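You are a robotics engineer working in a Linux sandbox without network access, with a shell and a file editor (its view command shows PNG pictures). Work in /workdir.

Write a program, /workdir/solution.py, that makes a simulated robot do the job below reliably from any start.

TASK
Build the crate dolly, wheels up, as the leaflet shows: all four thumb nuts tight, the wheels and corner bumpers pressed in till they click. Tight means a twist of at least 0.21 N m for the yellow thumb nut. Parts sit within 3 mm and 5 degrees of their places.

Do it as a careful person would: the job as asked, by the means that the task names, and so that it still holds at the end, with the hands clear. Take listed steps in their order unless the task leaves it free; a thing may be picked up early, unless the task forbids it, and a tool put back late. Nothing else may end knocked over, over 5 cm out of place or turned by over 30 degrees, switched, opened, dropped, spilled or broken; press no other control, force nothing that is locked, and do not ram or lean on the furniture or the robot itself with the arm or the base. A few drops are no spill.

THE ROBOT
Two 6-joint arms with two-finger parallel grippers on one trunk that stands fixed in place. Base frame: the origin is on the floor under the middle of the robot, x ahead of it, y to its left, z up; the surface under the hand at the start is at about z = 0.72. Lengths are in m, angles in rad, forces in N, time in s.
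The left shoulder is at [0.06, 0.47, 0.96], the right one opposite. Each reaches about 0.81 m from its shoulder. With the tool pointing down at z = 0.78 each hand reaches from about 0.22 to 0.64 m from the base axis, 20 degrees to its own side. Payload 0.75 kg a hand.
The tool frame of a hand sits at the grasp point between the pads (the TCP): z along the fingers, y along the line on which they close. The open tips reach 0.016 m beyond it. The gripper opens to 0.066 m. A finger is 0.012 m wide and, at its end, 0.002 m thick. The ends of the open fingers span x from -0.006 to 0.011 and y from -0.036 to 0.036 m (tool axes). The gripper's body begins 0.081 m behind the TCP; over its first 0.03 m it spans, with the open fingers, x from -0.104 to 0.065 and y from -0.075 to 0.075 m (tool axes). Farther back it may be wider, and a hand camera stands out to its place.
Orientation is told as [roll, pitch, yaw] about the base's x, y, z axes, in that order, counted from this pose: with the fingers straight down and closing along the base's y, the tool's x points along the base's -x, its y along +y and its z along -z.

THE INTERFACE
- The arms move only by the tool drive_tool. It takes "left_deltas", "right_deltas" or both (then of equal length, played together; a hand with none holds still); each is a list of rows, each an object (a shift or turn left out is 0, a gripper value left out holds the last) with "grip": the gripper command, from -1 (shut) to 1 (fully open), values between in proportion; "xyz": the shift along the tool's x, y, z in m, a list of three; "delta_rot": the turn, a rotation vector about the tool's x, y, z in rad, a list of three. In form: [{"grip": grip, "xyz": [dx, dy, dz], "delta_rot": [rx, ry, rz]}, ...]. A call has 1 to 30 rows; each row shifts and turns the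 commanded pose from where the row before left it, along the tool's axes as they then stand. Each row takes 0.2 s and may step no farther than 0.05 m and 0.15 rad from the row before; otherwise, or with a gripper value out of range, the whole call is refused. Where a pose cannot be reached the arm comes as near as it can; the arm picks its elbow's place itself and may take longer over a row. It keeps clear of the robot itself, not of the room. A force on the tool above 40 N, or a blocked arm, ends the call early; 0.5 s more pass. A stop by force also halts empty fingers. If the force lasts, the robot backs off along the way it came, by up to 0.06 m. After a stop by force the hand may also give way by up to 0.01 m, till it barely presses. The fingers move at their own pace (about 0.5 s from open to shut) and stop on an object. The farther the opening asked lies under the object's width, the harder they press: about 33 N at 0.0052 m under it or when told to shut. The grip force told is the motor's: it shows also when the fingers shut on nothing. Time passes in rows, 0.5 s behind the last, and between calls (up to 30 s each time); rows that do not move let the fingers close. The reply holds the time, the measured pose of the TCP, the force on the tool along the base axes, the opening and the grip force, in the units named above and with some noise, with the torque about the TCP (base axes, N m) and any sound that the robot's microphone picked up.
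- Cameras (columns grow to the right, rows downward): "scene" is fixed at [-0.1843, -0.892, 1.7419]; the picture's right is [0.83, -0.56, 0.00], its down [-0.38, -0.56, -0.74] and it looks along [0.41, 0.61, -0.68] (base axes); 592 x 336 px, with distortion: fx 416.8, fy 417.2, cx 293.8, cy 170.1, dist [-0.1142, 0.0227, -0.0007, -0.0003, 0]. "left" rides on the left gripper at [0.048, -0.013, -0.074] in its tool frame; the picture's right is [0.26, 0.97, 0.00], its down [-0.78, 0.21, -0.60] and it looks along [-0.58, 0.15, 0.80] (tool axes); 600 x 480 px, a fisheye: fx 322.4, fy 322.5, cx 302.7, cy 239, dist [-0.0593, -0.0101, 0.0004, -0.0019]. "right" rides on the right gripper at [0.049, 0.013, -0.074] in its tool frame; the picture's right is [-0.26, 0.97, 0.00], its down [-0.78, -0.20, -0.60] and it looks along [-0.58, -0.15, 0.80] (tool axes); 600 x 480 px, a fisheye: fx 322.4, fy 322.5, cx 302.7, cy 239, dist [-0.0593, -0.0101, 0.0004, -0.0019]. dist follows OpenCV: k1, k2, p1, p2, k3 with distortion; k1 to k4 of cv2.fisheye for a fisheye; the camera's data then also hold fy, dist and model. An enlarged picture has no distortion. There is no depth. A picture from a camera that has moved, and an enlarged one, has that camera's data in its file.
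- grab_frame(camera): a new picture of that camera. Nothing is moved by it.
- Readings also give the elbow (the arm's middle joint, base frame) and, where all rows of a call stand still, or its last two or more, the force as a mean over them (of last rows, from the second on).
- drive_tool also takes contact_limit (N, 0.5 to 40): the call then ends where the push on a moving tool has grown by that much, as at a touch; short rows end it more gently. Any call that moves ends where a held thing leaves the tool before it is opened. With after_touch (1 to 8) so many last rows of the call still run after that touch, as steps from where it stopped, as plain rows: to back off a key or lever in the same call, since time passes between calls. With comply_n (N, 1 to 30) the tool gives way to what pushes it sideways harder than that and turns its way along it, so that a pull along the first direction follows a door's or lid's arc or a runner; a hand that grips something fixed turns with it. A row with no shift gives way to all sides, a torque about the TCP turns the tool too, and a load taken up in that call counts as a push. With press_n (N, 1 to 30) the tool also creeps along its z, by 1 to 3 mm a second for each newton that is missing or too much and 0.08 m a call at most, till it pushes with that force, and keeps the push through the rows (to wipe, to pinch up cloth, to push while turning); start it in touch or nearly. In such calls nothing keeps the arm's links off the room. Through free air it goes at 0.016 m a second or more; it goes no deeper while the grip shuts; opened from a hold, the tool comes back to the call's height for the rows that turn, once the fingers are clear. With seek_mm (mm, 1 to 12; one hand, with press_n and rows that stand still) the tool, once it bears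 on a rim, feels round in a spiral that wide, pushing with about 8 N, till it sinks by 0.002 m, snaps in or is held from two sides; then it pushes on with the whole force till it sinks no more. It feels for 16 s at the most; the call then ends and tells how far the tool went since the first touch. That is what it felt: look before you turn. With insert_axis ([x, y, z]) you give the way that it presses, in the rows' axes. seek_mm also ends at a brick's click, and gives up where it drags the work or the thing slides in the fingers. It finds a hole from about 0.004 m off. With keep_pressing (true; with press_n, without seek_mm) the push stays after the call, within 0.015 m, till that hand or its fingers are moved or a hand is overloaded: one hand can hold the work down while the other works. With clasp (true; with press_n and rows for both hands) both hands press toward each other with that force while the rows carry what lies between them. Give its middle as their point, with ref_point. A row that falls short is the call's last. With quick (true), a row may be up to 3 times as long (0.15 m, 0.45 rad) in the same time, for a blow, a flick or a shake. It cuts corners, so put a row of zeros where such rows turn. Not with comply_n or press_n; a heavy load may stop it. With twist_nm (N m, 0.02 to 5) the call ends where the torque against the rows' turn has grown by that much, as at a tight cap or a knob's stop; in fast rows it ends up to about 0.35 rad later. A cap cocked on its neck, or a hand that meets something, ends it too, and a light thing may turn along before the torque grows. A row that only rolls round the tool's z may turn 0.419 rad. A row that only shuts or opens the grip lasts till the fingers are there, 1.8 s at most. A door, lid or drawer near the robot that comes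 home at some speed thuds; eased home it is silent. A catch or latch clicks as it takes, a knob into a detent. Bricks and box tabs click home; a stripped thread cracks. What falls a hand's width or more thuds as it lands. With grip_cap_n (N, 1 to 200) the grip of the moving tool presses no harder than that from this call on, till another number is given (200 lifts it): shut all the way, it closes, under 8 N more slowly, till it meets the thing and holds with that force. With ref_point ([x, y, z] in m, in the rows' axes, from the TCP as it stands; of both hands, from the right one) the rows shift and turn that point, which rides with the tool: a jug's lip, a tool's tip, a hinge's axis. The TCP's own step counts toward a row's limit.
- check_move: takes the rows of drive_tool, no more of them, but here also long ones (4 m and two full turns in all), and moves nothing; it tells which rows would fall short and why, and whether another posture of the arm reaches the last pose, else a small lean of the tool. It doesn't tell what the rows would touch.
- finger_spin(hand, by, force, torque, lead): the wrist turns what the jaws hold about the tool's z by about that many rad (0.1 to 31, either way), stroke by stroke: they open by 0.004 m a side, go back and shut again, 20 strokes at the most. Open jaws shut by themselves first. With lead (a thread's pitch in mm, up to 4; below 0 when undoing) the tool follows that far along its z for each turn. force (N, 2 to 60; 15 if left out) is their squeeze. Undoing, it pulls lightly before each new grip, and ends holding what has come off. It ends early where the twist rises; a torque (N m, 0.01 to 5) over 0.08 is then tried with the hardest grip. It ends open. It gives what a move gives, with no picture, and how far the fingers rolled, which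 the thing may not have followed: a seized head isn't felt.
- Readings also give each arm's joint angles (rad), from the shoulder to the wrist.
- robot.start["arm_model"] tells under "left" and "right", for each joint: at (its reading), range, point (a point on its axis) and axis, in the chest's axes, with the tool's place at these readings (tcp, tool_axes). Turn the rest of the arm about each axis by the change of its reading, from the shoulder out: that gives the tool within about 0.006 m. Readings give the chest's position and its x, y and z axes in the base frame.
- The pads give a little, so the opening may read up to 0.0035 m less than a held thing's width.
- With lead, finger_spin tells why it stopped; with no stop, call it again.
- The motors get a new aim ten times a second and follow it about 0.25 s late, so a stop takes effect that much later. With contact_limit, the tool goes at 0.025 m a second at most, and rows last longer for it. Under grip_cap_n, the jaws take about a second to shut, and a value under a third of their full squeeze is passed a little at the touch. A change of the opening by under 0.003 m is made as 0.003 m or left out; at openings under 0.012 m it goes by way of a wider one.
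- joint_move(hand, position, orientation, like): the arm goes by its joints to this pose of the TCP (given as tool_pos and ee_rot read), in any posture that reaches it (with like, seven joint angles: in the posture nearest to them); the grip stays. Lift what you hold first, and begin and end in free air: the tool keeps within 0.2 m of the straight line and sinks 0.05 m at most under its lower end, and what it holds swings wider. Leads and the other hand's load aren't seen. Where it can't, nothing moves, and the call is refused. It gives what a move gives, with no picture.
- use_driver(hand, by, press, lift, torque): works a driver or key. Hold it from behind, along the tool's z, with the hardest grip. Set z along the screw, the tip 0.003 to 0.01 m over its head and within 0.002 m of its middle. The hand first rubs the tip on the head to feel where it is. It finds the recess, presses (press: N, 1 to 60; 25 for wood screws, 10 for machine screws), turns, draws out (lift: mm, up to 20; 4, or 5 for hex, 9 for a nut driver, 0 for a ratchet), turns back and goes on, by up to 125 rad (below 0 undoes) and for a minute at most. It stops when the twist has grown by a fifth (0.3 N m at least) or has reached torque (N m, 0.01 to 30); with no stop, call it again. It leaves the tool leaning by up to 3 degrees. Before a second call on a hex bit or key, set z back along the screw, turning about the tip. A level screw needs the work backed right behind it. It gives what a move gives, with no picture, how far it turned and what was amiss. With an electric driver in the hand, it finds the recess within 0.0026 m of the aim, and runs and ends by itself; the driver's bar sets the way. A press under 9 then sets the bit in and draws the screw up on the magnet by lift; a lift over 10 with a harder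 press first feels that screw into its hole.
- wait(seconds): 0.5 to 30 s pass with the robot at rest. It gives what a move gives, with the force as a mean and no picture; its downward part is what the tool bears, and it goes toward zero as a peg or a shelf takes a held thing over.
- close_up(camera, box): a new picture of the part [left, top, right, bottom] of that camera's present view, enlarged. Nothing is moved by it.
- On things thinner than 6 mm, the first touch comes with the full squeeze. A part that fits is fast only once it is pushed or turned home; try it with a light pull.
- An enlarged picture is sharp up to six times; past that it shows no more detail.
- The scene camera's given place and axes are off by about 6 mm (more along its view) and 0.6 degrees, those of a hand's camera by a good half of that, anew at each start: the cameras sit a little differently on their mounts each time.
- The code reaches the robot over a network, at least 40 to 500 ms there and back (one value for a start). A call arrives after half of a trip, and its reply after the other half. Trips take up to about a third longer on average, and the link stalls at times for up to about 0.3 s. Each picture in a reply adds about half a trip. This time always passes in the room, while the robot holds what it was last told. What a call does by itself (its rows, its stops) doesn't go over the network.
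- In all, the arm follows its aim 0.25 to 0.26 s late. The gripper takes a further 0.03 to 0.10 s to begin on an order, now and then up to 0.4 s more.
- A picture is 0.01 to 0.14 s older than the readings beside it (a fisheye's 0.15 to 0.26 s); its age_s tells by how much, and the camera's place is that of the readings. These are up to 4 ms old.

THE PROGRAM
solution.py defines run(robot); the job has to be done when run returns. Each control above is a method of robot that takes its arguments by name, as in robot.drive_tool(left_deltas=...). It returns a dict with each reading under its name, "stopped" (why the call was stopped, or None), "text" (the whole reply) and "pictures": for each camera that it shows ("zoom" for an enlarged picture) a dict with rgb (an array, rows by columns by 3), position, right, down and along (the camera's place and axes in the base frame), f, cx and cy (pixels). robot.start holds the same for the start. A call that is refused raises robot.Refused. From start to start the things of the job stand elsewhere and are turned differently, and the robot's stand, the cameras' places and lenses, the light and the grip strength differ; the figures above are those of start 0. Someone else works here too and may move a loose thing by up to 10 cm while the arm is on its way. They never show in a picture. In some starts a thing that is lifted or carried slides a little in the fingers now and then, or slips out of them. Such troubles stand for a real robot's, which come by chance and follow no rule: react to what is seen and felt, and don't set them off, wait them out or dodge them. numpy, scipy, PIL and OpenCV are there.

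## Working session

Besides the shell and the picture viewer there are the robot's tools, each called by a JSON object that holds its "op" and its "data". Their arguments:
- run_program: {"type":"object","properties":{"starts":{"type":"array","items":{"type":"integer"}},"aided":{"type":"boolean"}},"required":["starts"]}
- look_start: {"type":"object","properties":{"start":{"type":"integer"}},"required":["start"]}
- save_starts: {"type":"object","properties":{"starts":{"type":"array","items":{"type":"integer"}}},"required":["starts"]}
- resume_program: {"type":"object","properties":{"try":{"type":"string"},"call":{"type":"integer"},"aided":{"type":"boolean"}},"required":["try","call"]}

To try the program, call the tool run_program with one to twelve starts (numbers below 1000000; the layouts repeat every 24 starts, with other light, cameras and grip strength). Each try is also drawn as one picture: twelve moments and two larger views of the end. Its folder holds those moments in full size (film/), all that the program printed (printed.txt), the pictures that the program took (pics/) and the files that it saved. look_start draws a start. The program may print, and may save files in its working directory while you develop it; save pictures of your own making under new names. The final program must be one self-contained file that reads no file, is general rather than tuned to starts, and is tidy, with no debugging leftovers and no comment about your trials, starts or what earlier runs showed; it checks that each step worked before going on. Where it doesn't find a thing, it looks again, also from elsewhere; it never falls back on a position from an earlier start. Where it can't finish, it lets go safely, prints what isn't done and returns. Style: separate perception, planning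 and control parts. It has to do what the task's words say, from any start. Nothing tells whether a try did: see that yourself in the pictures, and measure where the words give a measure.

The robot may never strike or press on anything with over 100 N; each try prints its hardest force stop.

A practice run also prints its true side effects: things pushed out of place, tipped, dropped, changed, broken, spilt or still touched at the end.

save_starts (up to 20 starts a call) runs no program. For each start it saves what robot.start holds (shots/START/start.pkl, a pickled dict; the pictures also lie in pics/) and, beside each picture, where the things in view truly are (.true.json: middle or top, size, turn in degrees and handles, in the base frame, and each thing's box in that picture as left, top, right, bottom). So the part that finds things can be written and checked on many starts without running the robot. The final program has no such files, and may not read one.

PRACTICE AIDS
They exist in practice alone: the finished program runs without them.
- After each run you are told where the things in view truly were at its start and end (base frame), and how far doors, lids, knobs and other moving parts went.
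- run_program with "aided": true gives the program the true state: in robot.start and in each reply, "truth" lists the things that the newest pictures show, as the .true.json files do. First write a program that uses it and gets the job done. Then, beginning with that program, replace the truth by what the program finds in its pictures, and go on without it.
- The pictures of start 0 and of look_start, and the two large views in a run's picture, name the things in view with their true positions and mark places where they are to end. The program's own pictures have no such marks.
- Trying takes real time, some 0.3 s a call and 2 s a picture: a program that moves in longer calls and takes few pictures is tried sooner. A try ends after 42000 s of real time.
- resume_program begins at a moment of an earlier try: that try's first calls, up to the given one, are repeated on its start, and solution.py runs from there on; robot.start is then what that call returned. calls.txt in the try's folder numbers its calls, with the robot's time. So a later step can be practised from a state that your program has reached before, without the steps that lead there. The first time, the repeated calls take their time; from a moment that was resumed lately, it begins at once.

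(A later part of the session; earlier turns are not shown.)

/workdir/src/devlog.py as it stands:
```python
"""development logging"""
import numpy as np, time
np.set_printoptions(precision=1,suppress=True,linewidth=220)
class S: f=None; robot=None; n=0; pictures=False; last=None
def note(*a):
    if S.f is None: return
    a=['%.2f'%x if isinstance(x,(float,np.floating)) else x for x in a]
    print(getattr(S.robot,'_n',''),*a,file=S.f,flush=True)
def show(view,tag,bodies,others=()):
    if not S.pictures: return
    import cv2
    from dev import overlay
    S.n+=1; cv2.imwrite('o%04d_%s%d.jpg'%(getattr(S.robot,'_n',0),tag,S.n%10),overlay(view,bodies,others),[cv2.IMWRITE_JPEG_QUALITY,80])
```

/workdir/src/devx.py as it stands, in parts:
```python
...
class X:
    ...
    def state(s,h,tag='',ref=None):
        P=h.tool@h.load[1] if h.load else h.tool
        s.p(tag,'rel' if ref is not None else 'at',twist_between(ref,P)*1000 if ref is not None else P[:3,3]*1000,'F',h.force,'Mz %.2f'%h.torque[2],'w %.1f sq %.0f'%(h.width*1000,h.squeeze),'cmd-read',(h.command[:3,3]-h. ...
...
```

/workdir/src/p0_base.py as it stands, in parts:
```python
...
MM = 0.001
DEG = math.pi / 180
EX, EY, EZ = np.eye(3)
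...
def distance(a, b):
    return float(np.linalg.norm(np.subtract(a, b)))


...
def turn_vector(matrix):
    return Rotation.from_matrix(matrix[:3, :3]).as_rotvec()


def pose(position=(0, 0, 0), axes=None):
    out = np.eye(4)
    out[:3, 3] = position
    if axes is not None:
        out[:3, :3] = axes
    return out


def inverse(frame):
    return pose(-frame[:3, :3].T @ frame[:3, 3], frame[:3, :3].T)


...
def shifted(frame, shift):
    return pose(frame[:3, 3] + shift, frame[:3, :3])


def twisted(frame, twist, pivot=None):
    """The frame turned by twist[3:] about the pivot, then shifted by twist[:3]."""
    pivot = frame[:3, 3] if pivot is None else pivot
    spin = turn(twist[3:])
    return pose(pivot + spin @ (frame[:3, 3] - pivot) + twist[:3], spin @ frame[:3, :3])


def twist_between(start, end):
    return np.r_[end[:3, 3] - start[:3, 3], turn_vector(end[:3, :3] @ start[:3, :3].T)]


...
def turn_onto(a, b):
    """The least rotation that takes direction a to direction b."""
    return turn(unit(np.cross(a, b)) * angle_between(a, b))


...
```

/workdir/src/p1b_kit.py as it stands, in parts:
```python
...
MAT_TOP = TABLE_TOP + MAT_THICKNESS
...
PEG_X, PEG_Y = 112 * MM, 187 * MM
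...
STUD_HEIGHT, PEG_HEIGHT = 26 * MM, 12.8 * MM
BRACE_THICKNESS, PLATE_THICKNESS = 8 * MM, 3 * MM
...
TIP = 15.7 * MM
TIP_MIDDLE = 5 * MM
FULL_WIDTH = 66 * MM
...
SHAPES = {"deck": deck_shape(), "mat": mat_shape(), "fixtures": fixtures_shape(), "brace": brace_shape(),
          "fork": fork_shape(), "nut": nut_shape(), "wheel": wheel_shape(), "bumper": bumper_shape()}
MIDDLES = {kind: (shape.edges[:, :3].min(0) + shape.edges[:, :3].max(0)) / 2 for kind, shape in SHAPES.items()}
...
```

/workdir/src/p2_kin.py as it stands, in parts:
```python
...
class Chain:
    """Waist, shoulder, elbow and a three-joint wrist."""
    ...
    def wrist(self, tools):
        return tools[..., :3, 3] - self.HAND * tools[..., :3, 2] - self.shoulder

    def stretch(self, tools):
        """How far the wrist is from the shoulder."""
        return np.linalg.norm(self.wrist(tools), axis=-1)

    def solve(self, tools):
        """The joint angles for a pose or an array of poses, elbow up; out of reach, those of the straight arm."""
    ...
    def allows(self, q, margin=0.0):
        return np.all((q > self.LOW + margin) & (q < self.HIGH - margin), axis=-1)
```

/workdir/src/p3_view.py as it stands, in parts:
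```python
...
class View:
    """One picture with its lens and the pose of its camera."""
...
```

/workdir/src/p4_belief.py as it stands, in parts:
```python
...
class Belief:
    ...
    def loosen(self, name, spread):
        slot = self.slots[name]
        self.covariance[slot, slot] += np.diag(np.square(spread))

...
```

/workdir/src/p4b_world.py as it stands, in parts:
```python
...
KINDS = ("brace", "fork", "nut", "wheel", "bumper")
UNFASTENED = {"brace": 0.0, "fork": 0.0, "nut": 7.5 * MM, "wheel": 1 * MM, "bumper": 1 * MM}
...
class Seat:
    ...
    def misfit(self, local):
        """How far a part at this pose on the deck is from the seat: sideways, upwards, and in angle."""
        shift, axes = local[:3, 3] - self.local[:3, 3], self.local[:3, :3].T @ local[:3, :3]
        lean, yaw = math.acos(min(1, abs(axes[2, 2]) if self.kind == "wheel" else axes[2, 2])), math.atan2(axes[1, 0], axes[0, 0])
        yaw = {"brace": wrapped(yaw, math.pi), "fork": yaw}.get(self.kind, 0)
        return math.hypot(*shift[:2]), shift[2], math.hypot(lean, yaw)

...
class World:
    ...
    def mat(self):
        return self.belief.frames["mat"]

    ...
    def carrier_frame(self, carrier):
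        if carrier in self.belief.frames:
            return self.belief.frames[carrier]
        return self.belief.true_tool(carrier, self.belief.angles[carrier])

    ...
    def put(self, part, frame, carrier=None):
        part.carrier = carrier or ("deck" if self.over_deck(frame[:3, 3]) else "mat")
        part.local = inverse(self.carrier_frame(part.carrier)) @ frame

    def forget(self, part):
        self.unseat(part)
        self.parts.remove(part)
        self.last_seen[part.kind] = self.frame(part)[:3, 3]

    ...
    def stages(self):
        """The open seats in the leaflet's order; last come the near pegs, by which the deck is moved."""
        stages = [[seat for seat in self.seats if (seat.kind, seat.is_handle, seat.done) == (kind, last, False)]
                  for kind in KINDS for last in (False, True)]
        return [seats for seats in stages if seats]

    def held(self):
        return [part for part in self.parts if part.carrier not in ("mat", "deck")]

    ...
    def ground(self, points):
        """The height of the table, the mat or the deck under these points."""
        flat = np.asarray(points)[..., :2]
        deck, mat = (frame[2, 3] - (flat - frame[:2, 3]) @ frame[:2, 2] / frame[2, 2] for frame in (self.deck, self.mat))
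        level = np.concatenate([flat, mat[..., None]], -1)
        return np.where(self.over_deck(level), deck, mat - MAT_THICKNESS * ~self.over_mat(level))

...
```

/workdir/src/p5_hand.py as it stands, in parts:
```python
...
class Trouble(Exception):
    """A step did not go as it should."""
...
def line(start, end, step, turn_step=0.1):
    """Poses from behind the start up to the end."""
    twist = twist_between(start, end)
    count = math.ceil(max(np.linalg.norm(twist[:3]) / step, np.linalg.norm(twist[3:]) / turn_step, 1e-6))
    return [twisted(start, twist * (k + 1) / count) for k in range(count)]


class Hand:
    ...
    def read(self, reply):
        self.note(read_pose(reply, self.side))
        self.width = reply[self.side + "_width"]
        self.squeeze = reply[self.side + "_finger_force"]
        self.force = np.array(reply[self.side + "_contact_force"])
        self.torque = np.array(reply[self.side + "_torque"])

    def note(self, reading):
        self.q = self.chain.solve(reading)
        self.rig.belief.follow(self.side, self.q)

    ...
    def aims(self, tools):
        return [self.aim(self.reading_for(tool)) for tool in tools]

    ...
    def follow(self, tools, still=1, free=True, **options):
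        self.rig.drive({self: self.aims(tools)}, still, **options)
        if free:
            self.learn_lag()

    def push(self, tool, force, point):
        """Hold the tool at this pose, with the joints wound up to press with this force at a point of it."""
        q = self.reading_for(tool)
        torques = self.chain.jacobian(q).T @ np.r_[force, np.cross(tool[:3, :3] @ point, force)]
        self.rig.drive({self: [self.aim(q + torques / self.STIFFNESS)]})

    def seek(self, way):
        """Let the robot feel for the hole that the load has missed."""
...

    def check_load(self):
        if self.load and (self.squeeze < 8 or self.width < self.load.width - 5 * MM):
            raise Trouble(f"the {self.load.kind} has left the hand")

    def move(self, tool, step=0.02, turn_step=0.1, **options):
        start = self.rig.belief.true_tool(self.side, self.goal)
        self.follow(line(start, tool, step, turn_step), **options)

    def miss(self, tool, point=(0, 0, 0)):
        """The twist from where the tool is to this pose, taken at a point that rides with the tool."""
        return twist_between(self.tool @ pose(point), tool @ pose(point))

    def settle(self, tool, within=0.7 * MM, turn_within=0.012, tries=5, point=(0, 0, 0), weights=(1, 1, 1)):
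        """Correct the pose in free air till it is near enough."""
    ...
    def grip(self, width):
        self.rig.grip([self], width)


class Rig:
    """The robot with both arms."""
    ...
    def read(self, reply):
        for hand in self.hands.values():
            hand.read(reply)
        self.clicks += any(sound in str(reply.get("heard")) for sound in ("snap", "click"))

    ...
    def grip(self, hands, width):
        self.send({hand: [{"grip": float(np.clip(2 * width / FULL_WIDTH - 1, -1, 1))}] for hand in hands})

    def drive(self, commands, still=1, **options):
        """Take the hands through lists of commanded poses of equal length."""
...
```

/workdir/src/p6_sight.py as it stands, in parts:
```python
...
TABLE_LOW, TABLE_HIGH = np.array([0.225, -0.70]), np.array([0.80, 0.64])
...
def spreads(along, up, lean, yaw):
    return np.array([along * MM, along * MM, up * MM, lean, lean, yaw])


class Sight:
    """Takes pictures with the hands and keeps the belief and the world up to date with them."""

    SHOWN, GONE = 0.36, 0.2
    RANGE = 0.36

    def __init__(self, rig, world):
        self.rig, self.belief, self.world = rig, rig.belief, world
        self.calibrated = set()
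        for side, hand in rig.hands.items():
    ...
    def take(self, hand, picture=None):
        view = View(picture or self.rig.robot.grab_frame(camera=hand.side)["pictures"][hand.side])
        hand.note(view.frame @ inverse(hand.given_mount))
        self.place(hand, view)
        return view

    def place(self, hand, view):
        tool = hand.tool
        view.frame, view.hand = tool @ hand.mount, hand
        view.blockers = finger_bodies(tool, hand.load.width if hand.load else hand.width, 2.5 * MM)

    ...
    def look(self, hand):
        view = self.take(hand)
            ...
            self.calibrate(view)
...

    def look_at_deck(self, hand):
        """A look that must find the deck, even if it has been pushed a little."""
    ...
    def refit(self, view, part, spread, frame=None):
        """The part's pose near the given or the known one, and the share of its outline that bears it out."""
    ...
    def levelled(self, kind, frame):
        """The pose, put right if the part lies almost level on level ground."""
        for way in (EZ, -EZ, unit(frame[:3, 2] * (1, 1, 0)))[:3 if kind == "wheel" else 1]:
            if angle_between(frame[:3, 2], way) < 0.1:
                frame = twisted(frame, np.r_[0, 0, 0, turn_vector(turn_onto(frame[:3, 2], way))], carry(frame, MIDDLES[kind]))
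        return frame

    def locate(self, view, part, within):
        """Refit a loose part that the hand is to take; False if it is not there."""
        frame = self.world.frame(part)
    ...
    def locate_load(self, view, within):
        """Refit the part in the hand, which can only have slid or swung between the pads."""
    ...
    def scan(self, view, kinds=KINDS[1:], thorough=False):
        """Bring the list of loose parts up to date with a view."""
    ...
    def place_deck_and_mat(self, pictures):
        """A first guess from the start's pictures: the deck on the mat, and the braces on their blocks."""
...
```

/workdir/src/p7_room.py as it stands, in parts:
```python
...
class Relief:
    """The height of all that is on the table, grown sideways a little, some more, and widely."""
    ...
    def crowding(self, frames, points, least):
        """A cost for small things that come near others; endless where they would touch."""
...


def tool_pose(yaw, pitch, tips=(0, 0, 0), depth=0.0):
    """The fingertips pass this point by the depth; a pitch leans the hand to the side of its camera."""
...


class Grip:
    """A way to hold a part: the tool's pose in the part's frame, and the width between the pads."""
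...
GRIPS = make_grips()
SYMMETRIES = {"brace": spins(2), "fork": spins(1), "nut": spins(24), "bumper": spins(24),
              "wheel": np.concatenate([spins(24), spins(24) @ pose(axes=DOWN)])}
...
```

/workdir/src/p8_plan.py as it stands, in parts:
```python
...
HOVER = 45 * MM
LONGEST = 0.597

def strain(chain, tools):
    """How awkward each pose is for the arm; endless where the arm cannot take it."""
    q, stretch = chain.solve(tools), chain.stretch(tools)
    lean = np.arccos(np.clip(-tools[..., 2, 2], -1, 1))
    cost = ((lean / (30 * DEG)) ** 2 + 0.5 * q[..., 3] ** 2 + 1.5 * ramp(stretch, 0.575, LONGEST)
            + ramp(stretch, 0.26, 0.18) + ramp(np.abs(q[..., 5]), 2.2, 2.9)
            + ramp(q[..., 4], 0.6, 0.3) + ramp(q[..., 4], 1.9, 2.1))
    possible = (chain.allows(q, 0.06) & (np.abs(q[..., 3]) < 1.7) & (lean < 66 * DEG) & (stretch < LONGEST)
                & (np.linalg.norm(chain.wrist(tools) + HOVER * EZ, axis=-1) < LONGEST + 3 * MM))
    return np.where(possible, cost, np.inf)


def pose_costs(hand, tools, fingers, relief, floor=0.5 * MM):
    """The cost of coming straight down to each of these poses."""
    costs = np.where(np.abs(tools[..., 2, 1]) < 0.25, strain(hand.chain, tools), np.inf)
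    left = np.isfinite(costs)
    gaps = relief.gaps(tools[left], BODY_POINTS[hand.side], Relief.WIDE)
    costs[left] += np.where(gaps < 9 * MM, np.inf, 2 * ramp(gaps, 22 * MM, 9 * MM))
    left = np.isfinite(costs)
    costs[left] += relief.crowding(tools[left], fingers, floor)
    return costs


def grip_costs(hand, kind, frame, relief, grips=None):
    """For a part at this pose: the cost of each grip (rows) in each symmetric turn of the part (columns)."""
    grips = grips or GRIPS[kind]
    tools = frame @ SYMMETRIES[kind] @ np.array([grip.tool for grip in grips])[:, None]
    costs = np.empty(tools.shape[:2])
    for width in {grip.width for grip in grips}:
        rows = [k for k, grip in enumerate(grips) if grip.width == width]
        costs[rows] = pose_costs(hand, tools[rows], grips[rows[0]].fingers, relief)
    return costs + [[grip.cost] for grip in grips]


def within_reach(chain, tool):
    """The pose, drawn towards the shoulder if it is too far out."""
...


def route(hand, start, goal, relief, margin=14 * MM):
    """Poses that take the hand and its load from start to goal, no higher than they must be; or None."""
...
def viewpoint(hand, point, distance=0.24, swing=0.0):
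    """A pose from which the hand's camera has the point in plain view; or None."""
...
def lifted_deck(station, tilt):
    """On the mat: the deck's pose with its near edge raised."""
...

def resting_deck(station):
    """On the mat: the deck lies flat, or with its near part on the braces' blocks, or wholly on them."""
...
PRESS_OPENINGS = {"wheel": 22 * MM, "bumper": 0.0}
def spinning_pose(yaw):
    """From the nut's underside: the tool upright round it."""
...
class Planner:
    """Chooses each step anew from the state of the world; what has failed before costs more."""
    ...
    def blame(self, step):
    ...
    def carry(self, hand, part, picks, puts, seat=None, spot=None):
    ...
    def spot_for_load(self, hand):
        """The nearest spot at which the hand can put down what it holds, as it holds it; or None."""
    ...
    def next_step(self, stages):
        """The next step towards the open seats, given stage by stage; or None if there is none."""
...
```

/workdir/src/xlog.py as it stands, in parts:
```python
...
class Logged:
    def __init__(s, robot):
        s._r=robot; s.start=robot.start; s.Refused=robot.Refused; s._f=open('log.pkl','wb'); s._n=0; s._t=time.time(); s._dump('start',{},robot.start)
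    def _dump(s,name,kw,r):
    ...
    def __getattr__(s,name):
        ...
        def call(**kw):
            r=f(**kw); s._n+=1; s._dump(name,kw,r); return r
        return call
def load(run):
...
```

```bash
cd /workdir && python3 - <<'E'
p='/workdir/src/p6_sight.py'; s=open(p).read()
s=s.replace('''                frame = twisted(frame, np.r_[0, 0, 0, turn_vector(turn_onto(frame[:3, 2], way))], carry(frame, MIDDLES[kind]))
        return frame
''','''                frame = twisted(frame, np.r_[0, 0, 0, turn_vector(turn_onto(frame[:3, 2], way))], carry(frame, MIDDLES[kind]))
                gap = carry(frame, SHAPES[kind].edges[:, :3])[:, 2].min() - self.world.ground(frame[:3, 3])
                return shifted(frame, -gap * EZ) if abs(gap) < 5 * MM else frame
        return frame
''')
open(p,'w').write(s)
E
cat > src/p9_work.py <<'E'
from p6_sight import *
from p8_plan import *
# ======================================================================
# Control: the skills
# ======================================================================

class Mover:
    """Takes the hands through free air, one at a time while the other waits at its side."""

    def __init__(self, rig, world):
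        self.rig, self.world = rig, world

    def parking(self, hand):
        return tool_pose(0, 0, (0.3, math.copysign(0.5, hand.chain.shoulder[1]), 0.94))

    def park(self, hand):
        if not hand.parked:
            self.go(hand, self.parking(hand))
            hand.parked = True

    def go(self, hand, goal):
        relief, hand.parked = Relief(self.world), False
        tools = route(hand, hand.tool, goal, relief)
        if not tools:
            legs = route(hand, hand.tool, self.parking(hand), relief), route(hand, self.parking(hand), goal, relief)
            if not all(legs):
                raise Trouble("there is no free way for the hand")
            tools = legs[0] + legs[1]
        hand.follow(tools, still=2)
        note("go", hand.side, len(tools), goal[:3, 3] * 1000, "lean %.0f" % (math.acos(-goal[2, 2]) / DEG), "q", hand.q * 10, "miss", hand.miss(goal) * 1000)  #D

    def travel(self, hand, goal):
        for other in self.rig.hands.values():
            if other is not hand:
                self.park(other)
        self.go(hand, goal)

    def rise(self, hand, height):
        hand.move(within_reach(hand.chain, shifted(hand.tool, height * EZ)), step=0.008, free=False)


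class Skill:
    def __init__(self, rig, world, sight, mover):
        self.rig, self.world, self.sight, self.mover = rig, world, sight, mover

    def touched_deck(self):
        """The deck lies loose: it may have slid a little, or rocked on the blocks."""
        self.rig.belief.loosen("deck", spreads(0.7, 0.1, 0.002, 0.004))

    def verify(self, view, seat, rise):
        """The pose on the deck of the seat's part, which must show there at about this height."""
        frame, support = self.sight.refit(view, seat.part, spreads(1, 2, 0.015, 0.015),
                                          self.world.deck @ shifted(seat.local, rise * EZ))
        local = inverse(self.world.deck) @ frame
        note("  verify", seat.kind, seat.name, np.array(seat.misfit(local)) * 1000)  #D
        if support < Sight.GONE or not seat.holds(local):
            self.world.forget(seat.part)
            raise Trouble(f"the {seat.name} {seat.kind} is not on its seat")
        return local


class Carrying(Skill):
    """Picks a part up and puts it on a seat or down at a spot."""

    ENTRIES = {"brace": STUD_HEIGHT, "fork": STUD_HEIGHT - BRACE_THICKNESS, "wheel": 17 * MM, "bumper": PEG_HEIGHT,
               "nut": STUD_HEIGHT - BRACE_THICKNESS - PLATE_THICKNESS}

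    def run(self, step):
        self.pick(step.hand, step.part, step.grip, SYMMETRIES[step.part.kind][step.turn] @ step.grip.tool)
        if step.seat:
            self.insert(step.hand, step.seat)
        else:
            self.put_down(step.hand, step.spot)

    def pick(self, hand, part, grip, hold):
        def goal(rise=0.0):
            return shifted(self.world.frame(part) @ hold, rise * EZ)

        def find(within):
            if not self.sight.locate(self.sight.look(hand), part, within):
                self.world.forget(part)
                raise Trouble(f"the {part.kind} is no longer there")
            if pose_costs(hand, goal()[None], grip.fingers, relief, floor=-2.5 * MM, slack=4 * MM)[0] == np.inf:
                raise Trouble(f"the {part.kind} lies otherwise than it seemed")

        relief = Relief(self.world, [part])
        hand.grip(grip.opening)
        self.mover.travel(hand, goal(HOVER))
        find(4)
        hand.move(goal(16 * MM), step=0.01)
        find(1.5)
        hand.settle(goal(12 * MM), within=1.2 * MM, weights=(1, 1, 0.4), tries=3)
        hand.move(goal(), step=0.004)
        hand.settle(goal(), within=1 * MM, tries=2)
        note("  at grip", hand.miss(goal()) * 1000)  #D
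        hand.grip(0)
        note("  gripped", hand.width * 1000, hand.squeeze)  #D
        if not -4 * MM < hand.width - grip.width < 1.5 * MM:
            self.let_go(hand, grip.opening)
            part.score *= 0.8
            raise Trouble(f"the fingers did not close on the {part.kind}")
        self.world.put(part, self.world.frame(part), hand.side)
        part.local[:3, 3] -= EY * carry(part.local, MIDDLES[part.kind] * (0, 0, 1))[1]
        hand.load, part.width = part, grip.width
        self.mover.rise(hand, 30 * MM)

    def let_go(self, hand, opening):
        hand.follow([hand.tool], still=0, free=False)
        hand.grip(opening)
        hand.load = None
        self.mover.rise(hand, 35 * MM)

    def turned_for(self, hand, carrier, local):
        """Of the poses of the load that look the same as this one, that which suits the hand best."""
        part = hand.load
        costs = grip_costs(hand, part.kind, self.world.carrier_frame(carrier) @ local, Relief(self.world),
                           [Grip(inverse(part.local), part.width)], floor=-2.5 * MM, slack=4 * MM)[0]
        if costs.min() == np.inf:
            raise Trouble(f"the {part.kind} cannot be put there as it is held")
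        return local @ SYMMETRIES[part.kind][costs.argmin()]

    def sight_load(self, hand, carrier, within):
        view = self.sight.look_at_deck(hand) if carrier == "deck" else self.sight.look(hand)
        hand.check_load()
        if not self.sight.locate_load(view, within) and not self.sight.locate_load(view, 3 * within):
            note("LOAD NOT SEEN")  #D

    def approach(self, hand, carrier, local, entry):
        """Bring the load to just above its place; gives the tool's pose for any height over that."""
        local = self.turned_for(hand, carrier, local)

        def goal(rise):
            return self.world.carrier_frame(carrier) @ shifted(local, rise * EZ) @ inverse(hand.load.local)

        self.mover.travel(hand, within_reach(hand.chain, goal(HOVER)))
        self.sight_load(hand, carrier, 3)
        if hand.chain.stretch(goal(entry)) > LONGEST + 5 * MM:
            raise Trouble(f"the {hand.load.kind} has slid too far in the hand")
        hand.move(goal(entry + 5 * MM), step=0.008)
        return goal

    def insert(self, hand, seat):
        part, entry = hand.load, self.ENTRIES[seat.kind]
        rest = UNFASTENED[seat.kind] * (seat.kind == "nut")
        goal = self.approach(hand, "deck", seat.local, entry)
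        for attempt in range(3):
            self.sight_load(hand, "deck", 0.8)
            hand.settle(goal(entry + 2.5 * MM), within=0.6 * MM, turn_within=0.008, weights=(1, 1, 0.3), tries=6,
                        point=carry(part.local, (0, 0, 0)))
            note("  lined up", hand.miss(goal(entry + 2.5 * MM), carry(part.local, (0, 0, 0))) * 1000)  #D
            clicks = self.rig.clicks
            self.lower(hand, goal, seat, entry, rest)
            self.touched_deck()
            self.sight_load(hand, "deck", 1.5)
            note("  down", np.array(seat.misfit(inverse(self.world.deck) @ self.world.frame(part))) * 1000, hand.force)  #D
            if seat.holds(inverse(self.world.deck) @ self.world.frame(part)):
                break
            hand.move(goal(entry + 6 * MM), step=0.005, free=False)
        else:
            raise Trouble(f"the {seat.name} {seat.kind} does not go on")
        self.world.seat(part, seat, rest)
        seat.done |= self.rig.clicks > clicks
        self.let_go(hand, min(part.width + 13 * MM, FULL_WIDTH))
        self.verify(self.sight.look_at_deck(hand), seat, rest)

    def lower(self, hand, goal, seat, entry, rest):
        """Go down in stages, and feel for the hole where the load does not follow."""
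        def lag(rise):
            return (inverse(self.world.deck) @ self.world.frame(hand.load))[2, 3] - seat.local[2, 3] - rise

        for rise in np.linspace(entry, rest - 3 * MM, math.ceil((entry - rest) / (8 * MM)) + 1)[1:]:
            if lag(rise) > 0:
                hand.move(goal(rise), step=0.002, free=False)
            note("  lower", rise * 1000, "lag", lag(rise) * 1000, hand.force)  #D
            if lag(max(rise, rest)) > 3.5 * MM:
                hand.seek(-self.world.deck[:3, 2])
                note("  SEEK", lag(rise) * 1000, hand.force)  #D
                if lag(max(rise, rest)) > 3.5 * MM:
                    return

    def put_down(self, hand, spot):
        part = hand.load
        goal = self.approach(hand, spot.carrier, spot.local, 5 * MM)
        hand.settle(goal(8 * MM), within=1.2 * MM, weights=(1, 1, 0.4), tries=3)
        hand.move(goal(-2 * MM), step=0.003, free=False)
        self.world.put(part, self.world.frame(part), spot.carrier)
        part.regrips += 1
        self.let_go(hand, min(part.width + 13 * MM, FULL_WIDTH))
        if not self.sight.locate(self.sight.look(hand), part, 3):
            self.world.forget(part)


class Screwing(Skill):
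    """Runs a nut down with the wrist, stroke by stroke, till the wrist's lag shows the twist."""

    PITCH, OPENING = 1.25 * MM, 42 * MM
    ROLL = 2.4
    SEATED, TIGHT = 0.027, 0.044

    def run(self, step):
        hand, seat = step.hand, step.seat
        hand.grip(self.OPENING)
        self.mover.travel(hand, within_reach(hand.chain, shifted(self.tool(hand, seat, -self.ROLL), HOVER * EZ)))
        self.measure(hand, seat)
        hand.move(shifted(self.tool(hand, seat, -self.ROLL), 16 * MM * EZ), step=0.01)
        height, stalls = self.measure(hand, seat), 0
        hand.move(self.tool(hand, seat, -self.ROLL), step=0.004)
        while stalls < 3:
            hand.settle(self.tool(hand, seat, -self.ROLL), within=0.9 * MM, tries=3)
            hand.grip(0)
            roll, tight = self.stroke(hand, seat, height)
            hand.grip(self.OPENING)
            self.touched_deck()
            if not tight:
                self.roll(hand, seat, roll, -self.ROLL, 0.14)
            before, height = height, self.measure(hand, seat)
            if tight:
                break
            stalls += before - height < 0.3 * self.PITCH
        self.mover.rise(hand, 35 * MM)
        if not tight or height > 1.2 * MM:
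            raise Trouble(f"the {seat.name} nut does not run home")
        seat.done = True

    def measure(self, hand, seat):
        """How far the nut still is above its seat."""
        local = self.verify(self.sight.look_at_deck(hand), seat, seat.misfit(seat.part.local)[1])
        seat.part.local = shifted(seat.local, max(0, seat.misfit(local)[1]) * EZ)
        return seat.misfit(local)[1]

    def tool(self, hand, seat, roll, sunk=0.0):
        """The tool round the nut, with the last joint at this angle."""
        frame = self.world.deck @ shifted(seat.part.local, -sunk * EZ)
        return frame @ spinning_pose((hand.chain.solve(frame @ spinning_pose(0))[5] - roll) / DEG)

    def roll(self, hand, seat, start, end, step, screwing=False, **options):
        rolls = np.linspace(start, end, math.ceil(abs(end - start) / step) + 1)[1:]
        sinks = screwing * ((rolls + self.ROLL) / (2 * math.pi) * self.PITCH + 0.5 * MM)
        hand.follow([self.tool(hand, seat, roll, sunk) for roll, sunk in zip(rolls, sinks)], free=False, **options)

    def stroke(self, hand, seat, height):
        """Turn on, in ever shorter steps towards the end; gives the joint's angle and whether the nut is tight."""
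        roll, lag, since_seated = -self.ROLL, 0.0, 0.0
        free = (height - 0.7 * MM) / self.PITCH * 2 * math.pi
        while roll < self.ROLL or (since_seated and roll < self.ROLL + 0.45):
            step = 0.1 if since_seated else min(max(free - self.ROLL - roll, 0.3), self.ROLL - roll + 1e-6)
            self.roll(hand, seat, roll, roll + step, 0.14, screwing=True)
            roll, lag = roll + step, hand.chain.solve(hand.command)[5] - hand.q[5]
            since_seated += step * (lag > self.SEATED) if not since_seated else step
            note("  turn %.2f lag %.0f Mz %.2f" % (roll, lag * 1000, hand.torque[2]), hand.force, hand.width * 1000)  #D
            if lag > self.TIGHT:
                return roll, True
            if lag < self.SEATED - 0.006:
                since_seated = 0.0
        return roll, False


class Pressing(Skill):
    """Presses a wheel or a bumper home with the fingertips till it clicks."""

    FORCES = (10, 17, 23, 28, 32, 36)
    MOST = 33

    def run(self, step):
        hand, seat = step.hand, step.seat

        def goal(rise):
            return self.world.deck @ pose(seat.local[:3, 3] + rise * EZ) @ step.tool

        hand.grip(PRESS_OPENINGS[seat.kind])
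        self.mover.travel(hand, within_reach(hand.chain, goal(20 * MM)))
        self.verify(self.sight.look_at_deck(hand), seat, 0.0)
        hand.settle(goal(5 * MM), within=1 * MM, weights=(1, 1, 0.4), tries=4)
        hand.move(goal(0), step=0.003, free=False)
        clicks = self.rig.clicks
        for force in self.FORCES:
            hand.push(goal(0), -force * self.world.deck[:3, 2], (TIP_MIDDLE, 0, TIP))
            note("  press", force, hand.force, hand.torque, "miss", hand.miss(goal(0), (TIP_MIDDLE, 0, TIP)) * 1000, self.rig.clicks - clicks)  #D
            if self.rig.clicks > clicks or hand.force[2] > self.MOST:
                break
        seat.done = self.rig.clicks > clicks
        hand.move(goal(0), step=0.01, free=False)
        self.touched_deck()
        self.mover.rise(hand, 25 * MM)
        if not seat.done:
            raise Trouble(f"the {seat.name} {seat.kind} has not clicked")


class Shifting(Skill):
    """Moves the deck with both hands by its near pegs, with that edge raised over the blocks."""

    TILT, PEG_WIDTH, OPENING = 0.11, 11.4 * MM, 30 * MM

    def run(self, step):
        world, hands = self.world, list(self.rig.hands.values())
        for hand in hands:
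            self.mover.park(hand)
        for hand in hands:
            self.reach(hand)
        self.rig.grip(hands, 0)
        note("  pegs", [hand.width * 1000 for hand in hands])  #D
        holds = {hand: inverse(world.deck) @ hand.tool for hand in hands}
        start = self.station(holds)
        try:
            if any(abs(hand.width - self.PEG_WIDTH) > 3 * MM for hand in hands):
                raise Trouble("the fingers did not close on the pegs")
            self.lead(holds, lifted_deck(start, self.TILT), 0.004)
            self.lead(holds, lifted_deck(step.station, self.TILT), 0.006)
            self.lead(holds, lifted_deck(2 * np.array(step.station) - self.station(holds), self.TILT), 0.002)
        finally:
            self.set_down(holds)

    def reach(self, hand):
        def goal(rise):
            return self.world.deck @ tool_pose(0, 8, (-PEG_X, math.copysign(PEG_Y, hand.chain.shoulder[1]), 2 * MM + rise))

        hand.grip(self.OPENING)
        self.mover.go(hand, within_reach(hand.chain, goal(HOVER)))
        self.sight.look_at_deck(hand)
        hand.move(goal(16 * MM), step=0.008)
        self.sight.look_at_deck(hand)
        hand.settle(goal(14 * MM), within=1.2 * MM, tries=3)
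        hand.move(goal(0), step=0.004)
        hand.settle(goal(0), within=1 * MM, tries=2)

    def station(self, holds):
        """Where the deck is on the mat, by the hands that hold it."""
        return np.mean([(inverse(self.world.mat) @ hand.tool @ inverse(hold))[:2, 3] for hand, hold in holds.items()], axis=0)

    def lead(self, holds, local, step):
        frames = line(self.world.deck, self.world.mat @ local, step, 0.012)
        self.rig.belief.frames["deck"] = frames[-1]
        self.rig.drive({hand: hand.aims([frame @ hold for frame in frames]) for hand, hold in holds.items()})
        note("  lead", self.station(holds) * 1000, [(hand.miss(frames[-1] @ hold) * 1000, hand.force) for hand, hold in holds.items()])  #D

    def set_down(self, holds):
        station = self.station(holds)
        resting = resting_deck(station)
        self.lead(holds, twisted(resting, np.r_[0, 0, -1 * MM, 0, 0, 0]), 0.004)
        self.rig.grip(holds, self.OPENING)
        self.rig.belief.place("deck", self.world.mat @ resting, spreads(3, 1, 0.012, 0.01))
        for hand in holds:
            self.mover.rise(hand, 50 * MM)
        for hand in holds:
            self.sight.look_at_deck(hand)
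        note("  deck at", twist_between(resting, inverse(self.world.mat) @ self.world.deck) * 1000, "from", station * 1000)  #D
E
cat > src/p10_job.py <<'E'
from p9_work import *
from devlog import checkpoint  #D
# ======================================================================
# The job
# ======================================================================

class Scout(Skill):
    """Looks over the table from above."""

    PLACES = [(0.02, 0.12), (None, 0.10), (None, 0.30), (None, 0.50), (0.04, 0.50), (0.02, 0.30), (0.17, 0.30), (0.18, 0.50)]

    def points(self, side):
        """Points to look at on one side: over the mat, beside it, and along the table's front."""
        x, y = self.world.mat[:2, 3]
        sign = 1 if side == "left" else -1
        return [np.array([TABLE_LOW[0] + 0.1 if ahead is None else x + ahead, y + sign * aside, MAT_TOP])
                for ahead, aside in self.PLACES]

    def view(self, point, kinds=KINDS[1:], thorough=False, away=0.24, swing=0.0):
        for hand in sorted(self.rig.hands.values(), key=lambda hand: -hand.chain.shoulder[1] * (point[1] - self.world.mat[1, 3])):
            tool = viewpoint(hand, point, away, swing)
            if tool is not None:
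                hand.grip(FULL_WIDTH) if hand.width < FULL_WIDTH - 3 * MM else None
                self.mover.travel(hand, tool)
                view = self.sight.look(hand)
                self.sight.scan(view, kinds, thorough)
                return view

    def survey(self):
        for side in ("right", "left"):
            for point in self.points(side):
                self.view(point)

    def search(self, kind, attempt):
        """Look for missing parts, first where one was seen last, and each time from another side."""
        points = self.points("left") + self.points("right") + [self.world.deck[:3, 3] + (x, y, 0) for x in (-0.06, 0.06) for y in (-0.1, 0.1)]
        last = self.world.last_seen.get(kind)
        if last is not None:
            last = np.r_[last[:2], MAT_TOP]
            points = [last] + sorted(points, key=lambda point: distance(point, last))
        missing = self.world.missing(kind)
        for point in points:
            self.view(point, [kind], True, (0.22, 0.19, 0.26)[attempt % 3], (0.0, 0.9, -0.9)[attempt % 3])
            if self.world.missing(kind) < missing:
                return True
        return False

    def find_deck(self):
        views = [View(self.rig.robot.grab_frame(camera="scene")["pictures"]["scene"])]
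        for side, hand in self.rig.hands.items():
            self.mover.travel(hand, viewpoint(hand, self.points(side)[0], 0.32))
            views.append(self.sight.take(hand))
        deck = find_deck(views)[1]
        station = (inverse(self.world.mat) @ deck)[:2, 3]
        resting = self.world.mat @ resting_deck(station)
        yaw = turn_vector(deck @ inverse(resting))[2]
        self.rig.belief.place("deck", twisted(resting, np.r_[0, 0, 0, 0, 0, yaw]), spreads(12, 1.5, 0.015, 0.04))
        self.world.deck_found = True
        self.sight.look_at_deck(hand)


class Job:
    MOST_TROUBLES = 40

    def __init__(self, robot):
        self.rig = Rig(robot)
        self.world = World(self.rig.belief)
        self.sight = Sight(self.rig, self.world)
        self.mover = Mover(self.rig, self.world)
        self.planner = Planner(self.rig.hands, self.world)
        self.scout, self.carrying, self.screwing, self.pressing, self.shifting = (
            skill(self.rig, self.world, self.sight, self.mover) for skill in (Scout, Carrying, Screwing, Pressing, Shifting))
        self.searches = Counter()
        self.troubles = 0

    def begin(self):
        self.sight.place_deck_and_mat(self.rig.robot.start["pictures"])
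        self.scout.survey()

    def build(self):
        while self.world.stages() and self.troubles < self.MOST_TROUBLES:
            checkpoint(self)  #D
            step = None
            try:
                if self.tidy_up() or self.find_missing():
                    continue
                step = self.planner.next_step(self.world.stages())
                note("STEP", describe(step))  #D
                if not step:
                    return
                self.skill_for(step).run(step)
            except Trouble as trouble:
                note("TROUBLE", trouble)  #D
                self.troubles += 1
                if step:
                    self.planner.blame(step)

    def skill_for(self, step):
        if isinstance(step, Fasten):
            return self.screwing if step.seat.kind == "nut" else self.pressing
        return self.carrying if isinstance(step, Carry) else self.shifting

    def tidy_up(self):
        """Deal with what a failed step has left: a lost load, a lost deck, a load that is still held."""
        for hand in self.rig.hands.values():
            if hand.load and not hand.holds_load():
                self.world.forget(hand.load)
                hand.load = None
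                return True
        if not self.world.deck_found:
            self.scout.find_deck()
            return True
        for hand in self.rig.hands.values():
            if hand.load:
                step = self.planner.spot_for_load(hand)
                if not step:
                    raise Trouble(f"there is no room to put the {hand.load.kind} down")
                self.carrying.put_down(hand, step.spot)
                return True
        return False

    def find_missing(self):
        """Look for parts that are not accounted for; for those of later steps only once."""
        needed = self.world.stages()[0][0].kind
        for kind in KINDS:
            if self.world.missing(kind) > 0 and self.searches[kind] < (4 if kind == needed else 1):
                note("SEARCH", kind, self.searches[kind])  #D
                self.searches[kind] += 1
                if self.scout.search(kind, self.searches[kind] - 1):
                    self.searches[kind] = 0
                return True
        return False

    def finish(self):
        for hand in self.rig.hands.values():
            self.mover.park(hand)
        undone = [f"{seat.name} {seat.kind}" for seat in self.world.seats if not seat.done]
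        print("Not done: " + ", ".join(undone) if undone else "The dolly is built.")


def describe(step):  #D
    if isinstance(step, Carry):  #D
        return "carry %s %s %s grip %d cost %.1f to %s" % (step.hand.side, step.part.kind, step.part.local[:3, 3] * 1000, GRIPS[step.part.kind].index(step.grip), step.cost, step.seat.name if step.seat else (step.spot.carrier, step.spot.local[:3, 3] * 1000))  #D
    return "fasten %s %s %s cost %.1f" % (step.hand.side, step.seat.kind, step.seat.name, step.cost) if isinstance(step, Fasten) else str(step)  #D


def run(robot):
    cv2.setNumThreads(1)
    job = Job(robot)
    job.begin()
    job.build()
    job.finish()
E
python3 - <<'E'
p='/workdir/src/p5_hand.py'; s=open(p).read()
s=s.replace('''    def check_load(self):
        if self.load and (self.squeeze < 8 or self.width < self.load.width - 5 * MM):
''','''    def holds_load(self):
        return self.squeeze > 8 and self.width > self.load.width - 5 * MM

    def check_load(self):
        if not self.holds_load():
''')
open(p,'w').write(s)
p='/workdir/src/p8_plan.py'; s=open(p).read()
s=s.replace('''def strain(chain, tools):''','''def strain(chain, tools, slack=0.0):''')
s=s.replace('''    possible = (chain.allows(q, 0.06) & (np.abs(q[..., 3]) < 1.7) & (lean < 66 * DEG) & (stretch < LONGEST)
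                & (np.linalg.norm(chain.wrist(tools) + HOVER * EZ, axis=-1) < LONGEST + 3 * MM))
''','''    possible = (chain.allows(q, 0.06 - 12 * slack) & (np.abs(q[..., 3]) < 1.7 + 25 * slack) & (lean < 66 * DEG + 25 * slack)
                & (np.maximum(stretch, np.linalg.norm(chain.wrist(tools) + HOVER * EZ, axis=-1) - 3 * MM) < LONGEST + slack))
''')
s=s.replace('''def pose_costs(hand, tools, fingers, relief, floor=0.5 * MM):
    """The cost of coming straight down to each of these poses."""
    costs = np.where(np.abs(tools[..., 2, 1]) < 0.25, strain(hand.chain, tools), np.inf)
''','''def pose_costs(hand, tools, fingers, relief, slack=0.0):
    """The cost of coming straight down to each of these poses; the slack eases the limits once the hand is on its way."""
    costs = np.where(np.abs(tools[..., 2, 1]) < 0.25 + 20 * slack, strain(hand.chain, tools, slack), np.inf)
''')
s=s.replace("np.where(gaps < 9 * MM, np.inf,","np.where(gaps < 9 * MM - 1.5 * slack, np.inf,").replace("relief.crowding(tools[left], fingers, floor)","relief.crowding(tools[left], fingers, 0.5 * MM - slack)")
s=s.replace("def grip_costs(hand, kind, frame, relief, grips=None):","def grip_costs(hand, kind, frame, relief, grips=None, slack=0.0):").replace("grips[rows[0]].fingers, relief)","grips[rows[0]].fingers, relief, slack)")
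open(p,'w').write(s)
p='/workdir/src/p9_work.py'; s=open(p).read()
s=s.replace("floor=-2.5 * MM, ","")
open(p,'w').write(s)
E
cat >> src/devlog.py <<'E'
def checkpoint(job):
    import pickle
    if S.f is None: return
    r=job.rig.robot; job.rig.robot=None
    pickle.dump(job,open('s%04d.pkl'%r._n,'wb')); job.rig.robot=r
    note('CHECKPOINT t=%.0f cpu=%.0f'%(r._time,time.process_time()))
    if S.last and S.last(job): raise SystemExit
def start(robot,pictures=False,state=None,last=None):
    import pickle
    from xlog import Logged
    S.f=open('x.txt','w'); S.robot=Logged(robot); S.pictures=pictures; S.last=last
    if state:
        job=pickle.load(open(state,'rb')); job.rig.robot=S.robot; S.robot._n=int(state[-8:-4]); return job
    return S.robot
E
sed -i "s/r=f(\*\*kw); s._n+=1;/r=f(**kw); s._n+=1; s._time=r.get('time',s._time);/; s/s._n=0; s._t=time.time();/s._n=0; s._time=0; s._t=time.time();/" src/xlog.py
python3 - <<'E'
import sys; sys.path.insert(0,'/workdir/src')
from p10_job import *
import time
t=time.time(); ch=Chain((.06,.47,.96)); T=pose((.4,.2,.75))
for y in (0,30): print(ch.solve(T@spinning_pose(y)).round(2))
E
ls -la runs/017_start24 | head; du -sh runs; df -h /workdir | tail -1
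```

```text
[-0.7  0.6  1.7  0.   0.8 -0.7]
[-0.7  0.6  1.7  0.   0.8 -1.2]
total 1520
drwxr-xr-x  4 agent agent    4096 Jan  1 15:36 .
drwxr-xr-x 42 agent agent    4096 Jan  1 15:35 ..
-rw-r--r--  1 agent agent    1058 Jan  1  1970 calls.txt
-rw-r--r--  1 agent agent     207 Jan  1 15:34 deck.pkl
drwxr-xr-x  2 agent agent    4096 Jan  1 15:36 film
-rw-r--r--  1 agent agent 1424323 Jan  1  1970 film.png
-rw-r--r--  1 agent agent   97870 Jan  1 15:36 log.pkl
drwxr-xr-x  2 agent agent    4096 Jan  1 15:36 pics
-rw-r--r--  1 agent agent       0 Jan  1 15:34 printed.txt
497M	runs
/dev/vda        252G  2.0G   80G   3% /
```

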